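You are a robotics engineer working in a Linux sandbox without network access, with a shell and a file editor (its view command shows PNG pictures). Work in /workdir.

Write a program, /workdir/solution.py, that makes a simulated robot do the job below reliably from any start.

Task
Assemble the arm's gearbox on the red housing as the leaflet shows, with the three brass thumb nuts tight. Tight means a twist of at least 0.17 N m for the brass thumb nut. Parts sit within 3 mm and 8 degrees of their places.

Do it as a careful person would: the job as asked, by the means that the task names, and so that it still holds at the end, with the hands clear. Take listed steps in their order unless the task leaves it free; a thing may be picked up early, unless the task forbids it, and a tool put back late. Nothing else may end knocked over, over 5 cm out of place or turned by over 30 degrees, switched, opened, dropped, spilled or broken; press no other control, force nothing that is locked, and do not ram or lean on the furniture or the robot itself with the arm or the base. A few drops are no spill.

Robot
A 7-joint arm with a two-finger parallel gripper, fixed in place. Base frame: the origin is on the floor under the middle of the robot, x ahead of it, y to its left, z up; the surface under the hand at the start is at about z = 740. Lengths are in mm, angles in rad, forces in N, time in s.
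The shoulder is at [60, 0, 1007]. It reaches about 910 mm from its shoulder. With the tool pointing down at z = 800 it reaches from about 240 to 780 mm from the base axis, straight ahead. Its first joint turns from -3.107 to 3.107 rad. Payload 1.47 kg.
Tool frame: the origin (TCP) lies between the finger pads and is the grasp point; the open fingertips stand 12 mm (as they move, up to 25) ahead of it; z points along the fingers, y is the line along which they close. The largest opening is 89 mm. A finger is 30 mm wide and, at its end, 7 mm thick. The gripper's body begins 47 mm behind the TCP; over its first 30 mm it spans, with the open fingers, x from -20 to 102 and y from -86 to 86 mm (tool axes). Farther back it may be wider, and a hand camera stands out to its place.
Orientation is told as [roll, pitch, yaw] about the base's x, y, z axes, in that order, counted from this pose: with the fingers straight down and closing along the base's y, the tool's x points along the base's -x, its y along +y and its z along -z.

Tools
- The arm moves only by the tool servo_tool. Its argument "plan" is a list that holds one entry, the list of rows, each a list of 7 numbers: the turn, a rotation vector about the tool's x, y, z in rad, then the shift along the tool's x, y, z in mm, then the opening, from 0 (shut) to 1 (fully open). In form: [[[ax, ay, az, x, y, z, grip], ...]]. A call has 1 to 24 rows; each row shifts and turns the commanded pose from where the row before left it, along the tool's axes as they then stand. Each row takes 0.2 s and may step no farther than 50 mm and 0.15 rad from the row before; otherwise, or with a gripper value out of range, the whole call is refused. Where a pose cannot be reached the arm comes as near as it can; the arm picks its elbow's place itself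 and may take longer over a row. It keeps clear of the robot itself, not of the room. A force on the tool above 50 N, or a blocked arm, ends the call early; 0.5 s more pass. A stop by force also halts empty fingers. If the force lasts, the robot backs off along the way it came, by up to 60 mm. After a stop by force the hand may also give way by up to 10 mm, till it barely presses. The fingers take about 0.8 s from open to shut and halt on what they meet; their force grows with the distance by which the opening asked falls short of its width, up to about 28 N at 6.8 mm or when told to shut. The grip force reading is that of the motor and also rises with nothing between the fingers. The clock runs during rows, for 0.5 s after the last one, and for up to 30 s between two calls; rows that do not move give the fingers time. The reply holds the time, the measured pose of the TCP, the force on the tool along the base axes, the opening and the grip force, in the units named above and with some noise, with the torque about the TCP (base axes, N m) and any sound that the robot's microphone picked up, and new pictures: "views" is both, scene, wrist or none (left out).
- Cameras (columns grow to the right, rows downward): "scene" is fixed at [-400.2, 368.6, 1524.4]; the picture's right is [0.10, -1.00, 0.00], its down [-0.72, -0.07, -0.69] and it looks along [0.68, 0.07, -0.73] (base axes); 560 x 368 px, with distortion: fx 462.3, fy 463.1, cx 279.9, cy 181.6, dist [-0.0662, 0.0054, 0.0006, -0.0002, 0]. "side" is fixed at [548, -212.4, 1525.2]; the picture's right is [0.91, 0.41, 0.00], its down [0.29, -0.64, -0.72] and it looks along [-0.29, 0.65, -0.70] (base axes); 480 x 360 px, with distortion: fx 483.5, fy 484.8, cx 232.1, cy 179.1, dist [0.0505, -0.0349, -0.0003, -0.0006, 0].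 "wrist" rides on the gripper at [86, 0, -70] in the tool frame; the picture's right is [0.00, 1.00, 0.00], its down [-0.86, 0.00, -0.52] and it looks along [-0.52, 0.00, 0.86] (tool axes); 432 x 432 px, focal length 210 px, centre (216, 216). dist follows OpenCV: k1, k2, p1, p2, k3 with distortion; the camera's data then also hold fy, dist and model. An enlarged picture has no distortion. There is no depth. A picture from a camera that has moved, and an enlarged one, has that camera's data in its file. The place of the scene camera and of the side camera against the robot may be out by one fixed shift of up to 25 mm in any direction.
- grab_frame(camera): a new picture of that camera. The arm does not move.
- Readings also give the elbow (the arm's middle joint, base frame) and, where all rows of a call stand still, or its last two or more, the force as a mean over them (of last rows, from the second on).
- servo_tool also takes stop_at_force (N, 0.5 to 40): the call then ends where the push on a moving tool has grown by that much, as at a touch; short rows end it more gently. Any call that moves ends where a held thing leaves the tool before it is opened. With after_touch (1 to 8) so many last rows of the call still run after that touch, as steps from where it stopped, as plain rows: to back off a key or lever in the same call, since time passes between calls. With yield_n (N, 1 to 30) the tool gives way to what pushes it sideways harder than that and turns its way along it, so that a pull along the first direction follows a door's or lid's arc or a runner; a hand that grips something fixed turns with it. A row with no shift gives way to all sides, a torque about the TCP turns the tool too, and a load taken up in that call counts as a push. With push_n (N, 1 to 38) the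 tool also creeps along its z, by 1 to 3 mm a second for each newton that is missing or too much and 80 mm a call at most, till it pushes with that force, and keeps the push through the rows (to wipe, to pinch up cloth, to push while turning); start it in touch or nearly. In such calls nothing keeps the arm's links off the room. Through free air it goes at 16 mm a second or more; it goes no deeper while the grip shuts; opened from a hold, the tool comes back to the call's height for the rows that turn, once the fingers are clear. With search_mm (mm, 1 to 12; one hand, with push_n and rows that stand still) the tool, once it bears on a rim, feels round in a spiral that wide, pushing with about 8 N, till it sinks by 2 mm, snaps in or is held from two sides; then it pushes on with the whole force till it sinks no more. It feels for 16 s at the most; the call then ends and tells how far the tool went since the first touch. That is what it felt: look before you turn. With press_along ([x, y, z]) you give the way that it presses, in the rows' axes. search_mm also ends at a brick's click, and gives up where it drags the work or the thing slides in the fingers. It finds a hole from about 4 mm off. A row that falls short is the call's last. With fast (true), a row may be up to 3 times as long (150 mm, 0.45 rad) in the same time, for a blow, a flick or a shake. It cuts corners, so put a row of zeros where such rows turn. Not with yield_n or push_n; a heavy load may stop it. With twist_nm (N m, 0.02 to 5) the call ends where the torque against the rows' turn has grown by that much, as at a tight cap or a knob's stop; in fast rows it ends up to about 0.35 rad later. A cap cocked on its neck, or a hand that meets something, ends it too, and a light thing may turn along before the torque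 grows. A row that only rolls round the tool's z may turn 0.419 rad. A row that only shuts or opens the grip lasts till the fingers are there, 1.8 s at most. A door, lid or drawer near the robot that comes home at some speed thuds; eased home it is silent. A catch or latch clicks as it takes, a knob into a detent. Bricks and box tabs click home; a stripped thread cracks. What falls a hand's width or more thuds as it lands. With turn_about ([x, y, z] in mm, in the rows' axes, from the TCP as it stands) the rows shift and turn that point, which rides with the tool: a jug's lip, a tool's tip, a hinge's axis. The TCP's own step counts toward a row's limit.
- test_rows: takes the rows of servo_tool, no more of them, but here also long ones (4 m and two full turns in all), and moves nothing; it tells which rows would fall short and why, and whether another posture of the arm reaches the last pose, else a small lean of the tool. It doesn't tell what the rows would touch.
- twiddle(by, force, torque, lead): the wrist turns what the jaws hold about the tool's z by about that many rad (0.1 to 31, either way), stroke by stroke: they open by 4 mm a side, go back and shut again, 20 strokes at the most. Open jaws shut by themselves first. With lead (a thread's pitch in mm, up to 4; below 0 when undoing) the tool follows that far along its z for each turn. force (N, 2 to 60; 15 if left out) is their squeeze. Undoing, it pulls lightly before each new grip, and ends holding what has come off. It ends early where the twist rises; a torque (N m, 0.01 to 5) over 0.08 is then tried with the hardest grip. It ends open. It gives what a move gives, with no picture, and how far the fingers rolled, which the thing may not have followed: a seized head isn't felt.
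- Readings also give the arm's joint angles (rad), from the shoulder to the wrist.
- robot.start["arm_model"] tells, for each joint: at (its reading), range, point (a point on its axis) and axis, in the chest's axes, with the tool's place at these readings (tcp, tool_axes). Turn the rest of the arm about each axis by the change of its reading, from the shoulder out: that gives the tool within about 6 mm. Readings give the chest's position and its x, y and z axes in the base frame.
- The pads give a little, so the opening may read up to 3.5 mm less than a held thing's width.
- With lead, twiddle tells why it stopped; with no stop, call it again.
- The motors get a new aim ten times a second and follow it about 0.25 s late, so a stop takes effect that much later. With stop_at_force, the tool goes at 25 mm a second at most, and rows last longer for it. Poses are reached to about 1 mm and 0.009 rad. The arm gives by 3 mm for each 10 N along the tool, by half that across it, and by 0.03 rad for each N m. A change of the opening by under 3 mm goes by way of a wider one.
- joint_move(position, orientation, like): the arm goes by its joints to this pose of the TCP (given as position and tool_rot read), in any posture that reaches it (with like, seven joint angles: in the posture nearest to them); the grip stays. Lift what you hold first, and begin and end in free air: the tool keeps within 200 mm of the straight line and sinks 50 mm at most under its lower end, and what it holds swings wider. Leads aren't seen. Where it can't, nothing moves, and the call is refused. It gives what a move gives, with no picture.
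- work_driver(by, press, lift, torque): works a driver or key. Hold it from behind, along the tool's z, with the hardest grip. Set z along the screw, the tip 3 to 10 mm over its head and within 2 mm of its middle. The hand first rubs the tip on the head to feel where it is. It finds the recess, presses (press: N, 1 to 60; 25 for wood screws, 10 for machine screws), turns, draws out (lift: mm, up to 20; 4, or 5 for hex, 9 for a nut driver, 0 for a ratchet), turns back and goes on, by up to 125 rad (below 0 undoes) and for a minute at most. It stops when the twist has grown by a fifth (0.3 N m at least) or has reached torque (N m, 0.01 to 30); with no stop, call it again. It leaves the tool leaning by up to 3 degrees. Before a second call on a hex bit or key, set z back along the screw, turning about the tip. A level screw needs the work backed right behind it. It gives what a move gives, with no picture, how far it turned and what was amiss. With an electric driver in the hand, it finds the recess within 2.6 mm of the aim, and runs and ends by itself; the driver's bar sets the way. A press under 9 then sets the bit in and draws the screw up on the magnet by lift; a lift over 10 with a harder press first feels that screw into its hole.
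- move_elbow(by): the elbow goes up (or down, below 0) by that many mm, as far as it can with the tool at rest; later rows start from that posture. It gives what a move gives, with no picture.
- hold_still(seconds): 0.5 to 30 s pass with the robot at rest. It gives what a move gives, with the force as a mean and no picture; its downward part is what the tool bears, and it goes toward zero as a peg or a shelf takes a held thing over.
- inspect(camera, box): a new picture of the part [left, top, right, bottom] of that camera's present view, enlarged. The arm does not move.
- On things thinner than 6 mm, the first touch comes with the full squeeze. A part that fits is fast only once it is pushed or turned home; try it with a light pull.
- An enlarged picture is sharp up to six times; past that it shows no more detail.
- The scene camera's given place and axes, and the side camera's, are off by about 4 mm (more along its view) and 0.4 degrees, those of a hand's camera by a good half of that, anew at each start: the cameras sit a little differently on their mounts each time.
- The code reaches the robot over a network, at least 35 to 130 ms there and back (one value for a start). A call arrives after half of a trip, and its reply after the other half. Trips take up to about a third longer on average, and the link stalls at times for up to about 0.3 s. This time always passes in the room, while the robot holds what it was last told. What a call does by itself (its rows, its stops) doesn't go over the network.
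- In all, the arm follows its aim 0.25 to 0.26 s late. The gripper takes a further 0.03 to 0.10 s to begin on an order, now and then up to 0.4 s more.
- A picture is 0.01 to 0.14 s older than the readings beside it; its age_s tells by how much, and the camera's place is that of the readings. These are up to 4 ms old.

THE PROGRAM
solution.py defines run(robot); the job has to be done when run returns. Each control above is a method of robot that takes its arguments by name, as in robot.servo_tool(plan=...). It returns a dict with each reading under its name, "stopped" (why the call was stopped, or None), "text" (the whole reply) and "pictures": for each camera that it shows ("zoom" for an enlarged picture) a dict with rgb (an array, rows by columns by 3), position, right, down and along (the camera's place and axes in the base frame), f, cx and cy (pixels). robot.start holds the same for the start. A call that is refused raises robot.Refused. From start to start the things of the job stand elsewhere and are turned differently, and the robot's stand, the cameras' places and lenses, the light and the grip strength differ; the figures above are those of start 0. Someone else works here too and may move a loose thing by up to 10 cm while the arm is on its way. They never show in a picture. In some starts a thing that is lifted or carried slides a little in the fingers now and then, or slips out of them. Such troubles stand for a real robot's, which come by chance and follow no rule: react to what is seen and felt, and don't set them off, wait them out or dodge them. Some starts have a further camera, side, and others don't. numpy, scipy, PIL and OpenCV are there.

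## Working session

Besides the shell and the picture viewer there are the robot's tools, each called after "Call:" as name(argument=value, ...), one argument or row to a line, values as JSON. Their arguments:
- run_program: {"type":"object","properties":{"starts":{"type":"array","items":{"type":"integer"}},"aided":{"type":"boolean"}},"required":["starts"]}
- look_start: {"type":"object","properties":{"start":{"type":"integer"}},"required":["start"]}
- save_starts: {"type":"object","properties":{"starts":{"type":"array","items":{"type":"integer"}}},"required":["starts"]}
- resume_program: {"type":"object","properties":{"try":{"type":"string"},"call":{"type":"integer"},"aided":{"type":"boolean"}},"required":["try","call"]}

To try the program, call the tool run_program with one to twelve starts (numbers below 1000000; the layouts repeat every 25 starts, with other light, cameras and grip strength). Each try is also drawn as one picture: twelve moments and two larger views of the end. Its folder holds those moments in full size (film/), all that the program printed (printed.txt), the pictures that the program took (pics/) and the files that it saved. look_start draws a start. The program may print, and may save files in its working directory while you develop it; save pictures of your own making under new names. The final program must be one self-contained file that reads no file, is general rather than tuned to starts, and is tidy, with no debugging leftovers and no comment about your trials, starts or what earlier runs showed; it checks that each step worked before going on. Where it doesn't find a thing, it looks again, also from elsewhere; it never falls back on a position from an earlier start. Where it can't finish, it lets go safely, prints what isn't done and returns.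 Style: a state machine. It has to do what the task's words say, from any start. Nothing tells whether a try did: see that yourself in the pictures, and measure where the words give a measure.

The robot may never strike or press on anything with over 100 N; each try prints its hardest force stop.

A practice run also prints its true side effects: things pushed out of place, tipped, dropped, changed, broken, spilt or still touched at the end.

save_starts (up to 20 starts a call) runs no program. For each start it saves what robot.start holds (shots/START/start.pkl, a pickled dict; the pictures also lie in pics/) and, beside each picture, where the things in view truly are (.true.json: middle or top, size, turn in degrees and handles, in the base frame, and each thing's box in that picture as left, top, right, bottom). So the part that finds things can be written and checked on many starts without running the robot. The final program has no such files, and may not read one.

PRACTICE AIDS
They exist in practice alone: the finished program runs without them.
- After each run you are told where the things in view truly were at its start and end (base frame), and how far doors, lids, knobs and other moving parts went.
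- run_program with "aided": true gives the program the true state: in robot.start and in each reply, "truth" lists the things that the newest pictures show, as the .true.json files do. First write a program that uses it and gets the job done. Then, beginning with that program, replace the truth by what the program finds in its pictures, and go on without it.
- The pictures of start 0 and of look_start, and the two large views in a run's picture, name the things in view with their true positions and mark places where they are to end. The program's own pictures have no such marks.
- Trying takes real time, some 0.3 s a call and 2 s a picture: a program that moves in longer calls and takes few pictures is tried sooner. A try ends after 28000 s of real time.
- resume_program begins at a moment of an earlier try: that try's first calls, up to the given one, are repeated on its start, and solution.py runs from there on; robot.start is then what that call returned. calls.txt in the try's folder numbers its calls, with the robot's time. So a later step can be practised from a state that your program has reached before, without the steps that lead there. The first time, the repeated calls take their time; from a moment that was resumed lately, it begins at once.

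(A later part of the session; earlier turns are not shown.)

```bash
cd /workdir/dev && wc -l s*.py && cat s1_core.py
```

```text
   238 s1_core.py
   259 s2_vision.py
   202 s2b_parts.py
   185 s3_plan.py
   357 s4_job.py
  1241 sol.py
  2482 total
"""Assembles the joint gearbox on the red housing, in the leaflet's order.

The hand camera is calibrated on the housing and the table is surveyed. Each part is then
measured from close by, gripped, checked in the hand, eased into place under a force guard
and checked again in a picture. Lengths are in mm, angles in rad, forces in N.
"""
from collections import namedtuple
from dataclasses import dataclass

import cv2
import numpy as np
from scipy.ndimage import gaussian_filter1d
from scipy.optimize import least_squares
from scipy.spatial.transform import Rotation

TURN = 2 * np.pi
UP = np.array([0.0, 0.0, 1.0])

# The robot.
SHOULDER, SHOULDER_HEIGHT = np.array([60.0, 0.0]), 1007.0
FULL_OPENING = 89.0
ROLL_RANGE = 2.9
CAMERA_PLACE = np.array([85.6, 0.0, -70.5])
CAMERA_AXES = Rotation.from_matrix([[0, -0.8561, -0.5168], [1, 0, 0], [0, -0.5168, 0.8561]]).as_matrix()
CAMERA_FOCAL, CAMERA_SIZE = 210.1, 432

# The housing. Heights count from the top of its red plate.
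TABLE_GUESS, PLATE_HEIGHT, PLATE_RADIUS, FOOT_HALF_SIDE = 740.0, 58.0, 70.0, 55.0
PIN_CIRCLE, PIN_TOP, SHAFT_TOP = 46.0, 22.0, 24.0
STUD_CIRCLE, POST_TOP, STUD_TOP = 61.0, 23.0, 40.0
PIN_ANGLES = np.arange(7) * TURN / 7
STUD_ANGLES = np.radians([90.0, 210.0, 330.0])
ECCENTRICITY = 3.0

# The leaflet stands behind the housing, on a card that leans back.
LEAFLET_HALF_WIDTH, LEAFLET_HEIGHT, LEAFLET_SLOPE = 210.0, 265.0, 0.364


class Setback(Exception):
    """A step did not go as planned; the job looks again and tries anew."""


class Slipped(Setback):
    """The part has left the fingers."""


class GiveUp(Exception):
    """The job cannot be finished."""


def wrap(angle, period=TURN):
    return (angle + period / 2) % period - period / 2


def unit(angle):
    return np.stack([np.cos(angle), np.sin(angle)], axis=-1)


def bearing_of(vector):
    return np.arctan2(vector[..., 1], vector[..., 0])


def length(vector):
    return np.linalg.norm(vector, axis=-1)


def at_height(xy, z):
    xy = np.asarray(xy, float)
    return np.concatenate([xy, np.broadcast_to(z, xy.shape[:-1])[..., None]], axis=-1)


def about_z(angle):
    c, s = np.cos(angle), np.sin(angle)
    return np.array([[c, -s, 0], [s, c, 0], [0, 0, 1.0]])


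def azimuth(point):
    return bearing_of(np.asarray(point)[:2] - SHOULDER)


def tool_axes(heading, lean=0.0):
    """Tool axes with the camera side toward `heading`; `lean` points the fingers that way too."""
    c, s = np.cos(lean), np.sin(lean)
    return about_z(heading) @ np.array([[c, 0, s], [0, -1.0, 0], [s, 0, -c]])


def fingertip(opening):
    """How far the fingertips stand ahead of the TCP."""
    return float(np.interp(opening, [0, 27, 44, 65, 89], [25.0, 25.0, 23.7, 19.8, 12.0]))


class Pose(namedtuple("Pose", "place heading lean", defaults=[0.0])):
    """A pose of the TCP. The heading is not wrapped: it counts on as the wrist rolls."""

    @property
    def axes(self):
        return tool_axes(self.heading, self.lean)

    def shifted(self, step):
        return self._replace(place=self.place + step)

    def at(self, z):
        return self._replace(place=at_height(self.place[:2], z))

    def reach_margin(self):
        """How much farther out or in the arm could go; negative where it cannot come."""
        if abs(self.heading - azimuth(self.place)) > ROLL_RANGE:
            return -1000.0
        along = self.axes[:, 2]
        flange = self.place - 247 * along - at_height(SHOULDER, SHOULDER_HEIGHT)
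        stretch = np.hypot(flange @ along, length(np.cross(flange, along)) - 76)
        return min(641 - stretch, stretch - 150)


class Arm:
    """Moves the tool through absolute poses and keeps track of the commanded one."""

    def __init__(self, robot):
        self.robot = robot
        self.reading = robot.start
        self.grip = min(1.0, self.width / FULL_OPENING)
        self.resync()

    @property
    def place(self):
        return np.array(self.reading["position"], float)

    @property
    def axes(self):
        return Rotation.from_euler("xyz", self.reading["tool_rot"]).as_matrix() @ np.diag([-1.0, 1, -1])

    @property
    def width(self):
        return self.reading["grip_width"]

    @property
    def force(self):
        return np.array(self.reading["wrist_force"], float)

    @property
    def pose(self):
        """The commanded pose."""
        x = self.aim_axes[:, 0]
        joints = self.reading["joint angles"]
        rough = azimuth(self.aim_place) - joints[6]
        return Pose(self.aim_place.copy(), rough + wrap(bearing_of(x) - rough), np.arcsin(x[2]))

    def resync(self, share=1.0):
        """Draws the believed command toward the measured pose."""
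        if share == 1.0:
            self.aim_place, self.aim_axes = self.place, self.axes
            return
        self.aim_place = self.aim_place + share * (self.place - self.aim_place)
        error = Rotation.from_matrix(self.aim_axes.T @ self.axes).as_rotvec()
        self.aim_axes = self.aim_axes @ Rotation.from_rotvec(share * error).as_matrix()

    def call(self, tool, **arguments):
        reply = getattr(self.robot, tool)(**arguments)
        if "position" in reply:
            self.reading = reply
        return reply

    def _rows(self, poses, step):
        """Rows that lead through the poses, easing in and out on each leg."""
        rows, here = [], self.pose
        for goal in poses:
            span = max(length(goal.place - here.place) / step,
                       np.hypot(goal.heading - here.heading, goal.lean - here.lean) / 0.13)
            count = max(1, int(np.ceil(span)))
            shares = np.ones(1) if span < 0.3 else np.r_[0.5, np.ones(count), 0.5]
            for s in np.cumsum(shares) / shares.sum():
                place = here.place + s * (goal.place - here.place)
                axes = tool_axes(here.heading + s * (goal.heading - here.heading),
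                                 here.lean + s * (goal.lean - here.lean))
                turn = Rotation.from_matrix(self.aim_axes.T @ axes).as_rotvec()
                turn *= min(1.0, 0.149 / max(length(turn), 1e-9))
                rows.append([*turn, *(self.aim_axes.T @ (place - self.aim_place)), self.grip])
                self.aim_place = place
                self.aim_axes = self.aim_axes @ Rotation.from_rotvec(turn).as_matrix()
            here = goal
        return rows

    def _still(self, count):
        return [[0, 0, 0, 0, 0, 0, self.grip]] * count

    def _send(self, rows, **options):
        """Sends the rows and returns why they were stopped, or None."""
        for first in range(0, len(rows), 24):
            plan = [[[float(value) for value in row] for row in rows[first:first + 24]]]
            stopped = self.call("servo_tool", plan=plan, **options)["stopped"]
            if stopped and "left the tool" in stopped:
                self.resync()
                raise Slipped("it slipped out of the fingers")
            if stopped:
                return stopped
        return None

    def move(self, *poses, step=45.0):
        """Goes through the poses in free air."""
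        stopped = self._send(self._rows(poses, step) + self._still(1))
        missed = length(self.place - self.aim_place)
        if stopped or missed > 6:
            self.resync()
            raise Setback(stopped or f"the hand ended {missed:.0f} mm from its aim")
        self.resync(0.25)

    def feel(self, goal, force, step=4.0):
        """Goes toward a pose until something pushes back; tells whether something did."""
        start = self.aim_place
        stopped = self._send(self._rows([goal], step), stop_at_force=force)
        if stopped:
            way = (goal.place - start) / max(length(goal.place - start), 1e-9)
            self.aim_place = start + way * ((self.place - start) @ way)
        return bool(stopped)

    def press(self, force, rows=5, **options):
        """Pushes along the fingers with a steady force."""
        self._send(self._still(rows), push_n=force, **options)
        self.resync()

    def set_opening(self, width):
        self.grip = float(np.clip(width / FULL_OPENING, 0, 1))
        self._send(self._still(1))

    def tidy_elbow(self):
        """Brings the elbow back over the arm's plane where it has wandered off."""
        joints = list(self.reading["joint angles"])
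        if abs(joints[2]) < 0.6:
            return
        pose = self.pose
        like = [azimuth(pose.place), joints[1], 0.0, joints[3], 0.0, joints[5],
                azimuth(pose.place) - pose.heading]
        try:
            self.call("joint_move", position=self.reading["position"],
                      orientation=self.reading["tool_rot"], like=[float(q) for q in like])
        except self.robot.Refused:
            return
        self.resync()
```

```bash
cd /workdir/dev && cat s4_job.py && cat d2.py devwrap.py build.py tr.sh
```

```text
# ---------------------------------------------------------------- the job

@dataclass
class Step:
    """A part to be fitted. Heights are those of its underside over the red plate."""
    kind: Kind
    number: int
    entry: float   # where it first meets what it goes onto
    seat: float    # where it rests in the end


STEPS = [Step(CAM, 0, SHAFT_TOP, 0.0), Step(BEARING, 0, 12.0, 0.0), Step(DISC, 0, 12.0, 0.0),
         *(Step(ROLLER, k, PIN_TOP, 0.0) for k in range(7)),
         Step(FLANGE, 0, 9.0, 2.0), Step(COVER, 0, STUD_TOP, POST_TOP),
         *(Step(NUT, k, 34.0, POST_TOP + 5) for k in range(3))]
CARRY_HEIGHT = 26.0


class Job:
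    """The state machine. Each state is a method that returns the next state."""

    def __init__(self, robot):
        self.arm = Arm(robot)
        self.mount = np.zeros(6)
        self.housing = None
        self.loose = []      # parts seen on the table
        self.fitted = []     # the parts in their seats, one for each step that is done
        self.part = None     # the part being worked on
        self.held = None     # that part in the tool's axes, while it is in the fingers
        self.setbacks = 0

    def advance(self, state):
        try:
            return state()
        except Slipped as trouble:
            print(f"{self.step.kind.name}: {trouble}")
            self.held = None
            self.setbacks += 1
            return self.look_for_lost
        except Setback as trouble:
            print(f"{self.step.kind.name}: {trouble}")
            self.setbacks += 1
            if self.setbacks > 4:
                raise GiveUp(str(trouble))
            return self.back_off

    # ---- helpers

    @property
    def step(self):
        return STEPS[len(self.fitted)]

    @property
    def room(self):
        return Room(self.housing, self.leaflet, [part for part in self.loose if part is not self.part] + self.fitted)

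    def snap(self, target=None, half=None):
        """A picture of the hand camera: all of it, or enlarged round a target."""
        arm = self.arm
        if target is None:
            picture = arm.call("grab_frame", camera="wrist")["pictures"]["wrist"]
        else:
            eye, axes = camera_pose(arm.place, arm.axes, self.mount)
            corners = (target + ring(half, 0.0, 16)[0] - eye) @ axes
            pixels = CAMERA_SIZE / 2 + CAMERA_FOCAL * corners[:, :2] / np.maximum(corners[:, 2:], 1.0)
            side = int(np.clip(np.ptp(pixels, axis=0).max(), 72, CAMERA_SIZE))
            left, top = np.clip((pixels.min(axis=0) + pixels.max(axis=0) - side) / 2, 0, CAMERA_SIZE - side)
            box = [int(left), int(top), int(left) + side, int(top) + side]
            picture = arm.call("inspect", camera="wrist", box=box)["pictures"]["zoom"]
        return View(picture, arm.place, arm.axes).mounted(self.mount)

    def travel(self, goal):
        """Takes the empty hand to a pose, by a way that passes over the gearbox."""
        arm, floor = self.arm, self.housing.top + 85
        way_down = way_up(goal, floor)[::-1] + [goal]
        arm.move(*way_up(arm.pose, floor), way_down[0])
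        arm.tidy_elbow()
        if way_down[1:]:
            arm.move(*way_down[1:])

    def convey(self, goal):
        """Carries the held part to a pose, slowly and no higher than it has to go."""
        arm, held = self.arm, self.held
        pose = arm.pose
        part = self.in_world(held)
        load = np.concatenate([hand_points(held.kind.waist, held.kind.waist), (underside(part) - arm.place) @ arm.axes])
        cruise = self.housing.table + CARRY_HEIGHT - (pose.axes @ held.place)[2]
        arm.move(*self.room.route(pose, goal, load, cruise), step=25)

    def in_world(self, held):
        arm = self.arm
        return Part(held.kind, arm.place + arm.axes @ held.place, held.turn + bearing_of(arm.axes[:, 0]))

    def look_down(self, kind, place):
        """A close picture of a place from nearly straight above."""
        eye = at_height(place[:2], max(self.housing.table + 232, place[2] + 170))
        heading = azimuth(place)
        away = place[:2] - self.housing.middle
        if PLATE_RADIUS < length(away) < 95 + kind.radius:
            eye[:2] += 25 * away / length(away)
        eye[:2] += max(0.0, kind.radius - 35) * unit(heading)
        pose = camera_at(eye, heading)
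        self.travel(pose if pose.reach_margin() > 0 else overhead_pose(place, 240))
        return self.snap(place + kind.face[2] * UP, kind.radius + 14)

    def look_around(self, place):
        """The parts that stand on the table round a place."""
        spot = at_height(place[:2], self.housing.table)
        self.travel(overhead_pose(spot, 290))
        return loose_parts(self.snap(spot, 150), spot[:2], 170, self.housing)

    def clear_of_fingers(self, view):
        """A test for the points that the fingers do not hide from the hand camera."""
        width = self.arm.width

        def shown(points):
            shares = np.linspace(0, 0.6, 25)[:, None, None]
            x, y, z = np.moveaxis((points + shares * (view.eye - points) - view.tool_place) @ view.tool_axes, -1, 0)
            return ~((np.abs(x) < 17) & (z < 26) & (np.abs(np.abs(y) - width / 2 - 8) < 9)).any(axis=0)
        return shown

    def note(self, parts):
        """Enters new sightings in the list of loose parts."""
        for part in sift(parts):
            self.loose = [other for other in self.loose
                          if length(other.place - part.place) > 0.7 * (part.kind.radius + other.kind.radius)] + [part]

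    def missing(self, kind):
        """How many parts of a kind are neither fitted nor known to stand on the table."""
        return sum(step.kind is kind for step in STEPS) - sum(part.kind is kind for part in self.loose + self.fitted)

    # ---- finding things

    def find_housing(self):
        arm = self.arm
        views = [View(picture) for picture in arm.robot.start["pictures"].values()]
        guesses = sorted((spot_plate(view, SHOULDER + [200, 0], 750) for view in views), key=lambda g: -g[1])
        places = [place for place, score in guesses if score > 0.2]
        places += [SHOULDER + 520 * unit(angle) for angle in (0.5, 0.0, 1.0, -0.5, 1.5, -1.0, -1.5)]
        for place in places:
            for _ in range(2):
                arm.move(overhead_pose(at_height(place, TABLE_GUESS), 400))
                view = self.snap()
                seen, score = spot_plate(view, place, 400)
                if score < 0.4:
                    break
                if score > 0.7 and length(seen - place) < 80:
                    self.housing = Housing(seen, TABLE_GUESS + PLATE_HEIGHT)
                    self.outward = mat_direction(view, self.housing)
                    return self.measure_housing
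                place = seen
        raise GiveUp("the red housing was not found")

    def measure_housing(self):
        arm, middle = self.arm, at_height(self.housing.middle, self.housing.top)
        views = []
        for turn, lean, back, height in ((0.0, 0.3, 0, 190), (1.0, 0.0, 70, 170), (2.0, -0.15, 70, 170),
                                         (0.7, 0.0, 10, 250), (-0.8, 0.3, -20, 180), (-2.0, 0.0, 50, 165),
                                         (-1.0, 0.0, 0, 165)):
            heading = azimuth(middle) + turn
            pose = camera_at(middle + at_height(back * unit(heading), height), heading, lean)
            if pose.reach_margin() > 0:
                arm.move(pose)
                views.append(self.snap(middle, 85))
        self.housing, self.mount = calibrate(views, self.housing)
        shaft = at_height(self.housing.middle, self.housing.top + SHAFT_TOP)
        self.flat, _ = shaft_flat(self.snap(shaft, 10), self.housing)
        return self.measure_leaflet

    def measure_leaflet(self):
        self.travel(overhead_pose(at_height(self.housing.middle + 130 * unit(self.outward), self.housing.table), 420))
        self.leaflet = find_leaflet(self.snap(), self.housing, self.outward)
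        return self.survey

    def survey(self):
        spots = np.array([(-100, -290), (100, -290), (100, -100), (100, 100), (100, 290), (-100, 290), (-100, 100), (-100, -100)])
        places = self.housing.middle + spots @ about_z(self.outward)[:2, :2].T
        self.loose = sift([part for place in places for part in self.look_around(place)])
        if not any(part.kind is self.step.kind for part in self.loose):
            raise GiveUp("not found")
        return self.choose

    def choose(self):
        if len(self.fitted) == len(STEPS):
            return self.park
        parts = [part for part in self.loose if part.kind is self.step.kind]
        if not parts:
            return self.survey
        seat = self.seat_of(self.step)
        self.part = min(parts, key=lambda part: length(part.place - seat.place) - 200 * min(part.quality, 0.7))
        return self.locate

    def locate(self):
        guess = self.part
        self.arm.set_opening(guess.kind.waist + 16)
        part = find_part(self.look_down(guess.kind, guess.place), guess.kind, guess.place, 8)
        self.loose.remove(guess)
        if part is None:
            print(f"{guess.kind.name}: it is not where it was")
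            self.note(self.look_around(guess.place))
            return self.choose
        self.part = part
        self.loose.append(part)
        return self.grip

    def look_for_lost(self):
        arm, kind = self.arm, self.step.kind
        where = arm.place
        arm.move(*way_up(arm.pose, self.housing.top + 85), arm.pose.at(max(arm.place[2], self.housing.top + 85)))
        arm.set_opening(FULL_OPENING)
        self.note(self.look_around(where))
        if self.missing(kind) > 0:
            raise GiveUp("lost")
        return self.choose

    def back_off(self):
        arm = self.arm
        if self.held:
            raise GiveUp("held")
        arm.set_opening(self.step.kind.waist + 12)
        arm.move(arm.pose.shifted(40 * UP))
        return self.choose

    # ---- handling a part

    def grip(self):
        arm, part, kind = self.arm, self.part, self.part.kind
        self.grasp = grasp = plan_grasp(part, self.room)
        if grasp is None:
            raise GiveUp("no grasp")
        if abs(arm.width - grasp.opening) > 3:
            arm.set_opening(grasp.opening)
        self.travel(grasp.pose.shifted((kind.height - kind.tips + 20) * UP))
        view = self.snap(part.top, kind.radius + 14)
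        seen = measure_part(view, part, self.clear_of_fingers(view), 0.1)
        print("hover", kind.name, grasp, seen.place - part.place, seen.quality)
        if seen.quality < 0.4 or length(seen.place - part.place) > 1.5:
            return self.locate
        if arm.feel(grasp.pose, 8):
            raise Setback("the fingers met something on the way down")
        arm.set_opening(0)
        if abs(arm.width - kind.waist + 1) > 3.5:
            raise Setback("the fingers did not close on the part")
        self.loose.remove(part)
        offset = (part.place - arm.place) @ arm.axes * [1, 0, 1]
        self.held = Part(kind, offset, part.turn - bearing_of(arm.axes[:, 0]))
        self.first_seen = self.see_held()
        away = part.place[:2] - self.housing.middle
        slide = max(0.0, PLATE_RADIUS + kind.radius + 9 - length(away)) * at_height(away / length(away), 0.0)
        arm.move(*[arm.pose.shifted(4 * UP)] * bool(slide.any()), arm.pose.shifted(CARRY_HEIGHT * UP + slide), step=15)
        return self.carry if grasp.square else self.rest

    def see_held(self):
        """The held part as the camera shows it, in the tool's axes, if it is still at its height there."""
        arm, held = self.arm, self.held
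        guess = self.in_world(held)
        view = self.snap(guess.top, held.kind.radius + 10)
        seen = measure_part(view, guess, self.clear_of_fingers(view), 0.15)
        seen = Part(held.kind, (seen.place - arm.place) @ arm.axes, held.turn + seen.turn - guess.turn, seen.quality)
        print("held", seen.place - held.place, np.degrees(seen.turn - held.turn).round(1), round(seen.quality, 2), arm.width)
        return seen

    def rest(self):
        arm, held = self.arm, self.held
        resting, grasp = plan_rest(self.part, self.room, self.outward, (self.grasp.pose.lean, self.grasp.aside))
        goal = grasp.pose._replace(place=resting.place - grasp.pose.axes @ held.place)
        self.convey(goal.shifted(8 * UP))
        self.see_held()
        arm.feel(goal.shifted(-2 * UP), 4, step=2)
        arm.set_opening(grasp.opening)
        resting.turn = goal.heading + held.turn
        self.held, self.part = None, resting
        self.loose.append(resting)
        return self.locate

    def seat_of(self, step):
        """The part of this step as it is to sit."""
        housing, kind = self.housing, step.kind
        place, turn = housing.middle, 0.0
        if kind is CAM:
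            place, turn = housing.middle + ECCENTRICITY * unit(self.flat), self.flat
        elif kind in (BEARING, DISC):
            place = self.fitted[0].place[:2]
            turn = housing.angle - wrap(bearing_of(place - housing.middle) - housing.angle) / 6 + TURN / 12
        elif kind is ROLLER:
            place = housing.pins[step.number]
        elif kind is FLANGE:
            turn = self.fitted[2].turn
        elif kind is COVER:
            turn = housing.angle + STUD_ANGLES[0]
        else:
            place = housing.studs[step.number]
        return Part(kind, at_height(place, housing.top + step.seat), turn)

    def carry(self):
        arm, held, step = self.arm, self.held, self.step
        self.seat = seat = self.seat_of(step)
        ahead, now = azimuth(seat.place), arm.pose.heading
        turns = HEADINGS
        if held.kind.period:
            turns = wrap(seat.turn - held.turn - ahead + np.arange(0, TURN - 0.1, held.kind.period))
        poses = [Pose(seat.place - tool_axes(ahead + turn) @ held.place, ahead + turn) for turn in turns]
        room, hand = self.room, hand_points(held.kind.waist, held.kind.waist + 8)
        room.columns = room.columns[room.columns[:, 3] > seat.place[2] + held.kind.tips]
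        self.goal = max(poses, key=lambda pose: min(room.clearance(pose, hand, seat.place), 5)
                        - 0.3 * abs(pose.heading - ahead) - 0.2 * abs(pose.heading - now))
        self.convey(self.goal.shifted((step.entry - step.seat + 4) * UP).at(
            self.room.headroom(self.goal, (underside(self.in_world(held)) - arm.place) @ arm.axes)))
        self.see_held()
        return self.insert

    def height(self):
        """Of the held part's underside over the red plate."""
        return self.in_world(self.held).place[2] - self.housing.top

    def insert(self):
        arm, step = self.arm, self.step
        touched = arm.feel(self.goal.shifted(-3 * UP), 10, step=3)
        print("insert", step.kind.name, touched, round(self.height(), 1), arm.force, (arm.place - self.goal.place)[:2])
        depth = step.entry if step.kind is NUT else step.seat
        if self.height() > depth + 2:
            arm.press(15, search_mm=4)
            print("search", round(self.height(), 1), arm.force, arm.reading["text"].split("\n")[-1])
        if self.height() > depth + 2:
            raise GiveUp("stuck")
        return self.tighten if step.kind is NUT else self.release

    def tighten(self):
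        arm = self.arm
        for _ in range(6):
            reply = arm.call("twiddle", by=31, force=20, torque=0.25, lead=1.0)
            print("twiddle", round(self.height(), 1), reply["stopped"], reply.get("fingers rolled"))
            arm.resync()
            if reply["stopped"]:
                break
        return self.release

    def release(self):
        arm, seat = self.arm, self.seat
        arm.set_opening(seat.kind.waist + 8)
        self.held = None
        arm.move(arm.pose.at(self.housing.top + 90), step=20)
        view = self.snap(seat.top, seat.kind.radius + 14)
        seen = measure_part(view, seat, self.clear_of_fingers(view), 0.1)
        print("seated", (seen.place - seat.place) @ arm.axes, np.degrees(seen.turn - seat.turn).round(1), round(seen.quality, 2))
        if seat.kind in (CAM, DISC):
            seen = measure_part(self.look_down(seat.kind, seat.place), seat, None, 0.1)
            print("above", seen.place - seat.place, np.degrees(seen.turn - seat.turn).round(1), round(seen.quality, 2))
            seat = seen
        self.fitted.append(seat)
        self.setbacks = 0
        return self.choose

    def park(self):
        self.arm.move(self.arm.pose.shifted(100 * UP))
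def run(robot):
    rec=_Rec(robot); job=Job(rec); _JOB.append(job); ex={}
    state=job.find_housing
    try:
        while state:
            rec.tag=state.__name__+' '+(job.step.kind.name if len(job.fitted)<len(STEPS) else '')
            _TR.append('==== '+rec.tag)
            if state.__name__=='tighten' and _FAST: state=job.release
            if state.__name__=='look_for_lost': _print('slip',rec.tag,job.arm.place.round(),'housing dist',length(job.arm.place[:2]-job.housing.middle).round())
            state=job.advance(state)
    except Exception as e: print(rec.tag,_tb.format_exc()[-600:]); _print('FAIL',rec.tag,repr(e))
    finally:
        h=job.housing; ex.update(middle=h.middle,top=h.top,angle=h.angle,mount=job.mount,outward=job.outward,flat=job.flat)
        _finish(ex)
_FAST=True


# ================= development only
import pickle as _pk, traceback as _tb, time as _tm
_LOG=[]
class _Rec:
    def __init__(s,robot): s._r=robot; s.start=robot.start; s.Refused=robot.Refused; s.last=robot.start; s.n=0; s.tag=''
    def __getattr__(s,name):
        f=getattr(s._r,name)
        def g(**k):
            s.n+=1
            r=f(**k)
            if 'position' in r: s.last=r
            if 'truth' in r: s.truth=r['truth']
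            e=dict(n=s.n,name=name,tag=s.tag,args=k,reply={a:b for a,b in r.items()},state={a:b for a,b in s.last.items() if a not in('pictures','truth','arm_model')})
            if r.get('pictures'):
                e['reply']['pictures']={c:{**p,'rgb':cv2.imencode('.png',p['rgb'])[1]} for c,p in r['pictures'].items()}
                if _JOB: e['mount']=_JOB[0].mount.copy()
            _LOG.append(e)
            if 'position' in r:
                o={a:b for a,b in k.items() if a!='plan'}
                extra=[l for l in r['text'].split('\n') if not l.startswith(('time_s','position','tool_rot','wrist_force','torque:','grip_width','finger_force','joint angles','elbow','chest','joints allow'))]
                _TR.append(f"{s.n} {r['time_s']} {name[:5]} {len(k['plan'][0]) if 'plan' in k else ''} {o or ''} p{r['position']} r{r['tool_rot']} F{r['wrist_force']} T{r['torque']} w{r['grip_width']}/{r['finger_force']} j3={r['joint angles'][2]} j7={r['joint angles'][6]} {' | '.join(extra)}")
            else: _TR.append(f"{s.n} {name} {k} {s.tag}")
            return r
        return g
_TR=[]; _JOB=[]
_print=print
def print(*a):
    _TR.append('## '+' '.join(str(x) for x in a))
np.set_printoptions(precision=2,suppress=True,linewidth=200)
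def _finish(extra=None):
    open('trace.txt','w').write('\n'.join(_TR)+'\n'); _pk.dump(dict(log=_LOG,extra=extra),open('log.pkl','wb'))
import sys
parts=['s1_core.py','s2_vision.py','s2b_parts.py','s3_plan.py','s4_job.py']
import os
src=''.join(open('/workdir/dev/'+p).read() for p in parts if os.path.exists('/workdir/dev/'+p))
open('/workdir/dev/sol.py','w').write(src)
if len(sys.argv)>1: src+=open('/workdir/dev/devwrap.py').read()+open('/workdir/dev/'+sys.argv[1]).read()
open('/workdir/solution.py','w').write(src)
compile(src,'s','exec')
#!/bin/bash
# tr.sh RUN : short view of a trace
grep '^##' /workdir/runs/$1*/trace.txt | sed 's/Grasp(pose=Pose(place=array.*lean=/lean=/; s/np.float64//g; s/stopped in row.*: it sank.*/sank/; s/^## //' | cut -c1-${2:-130}
```

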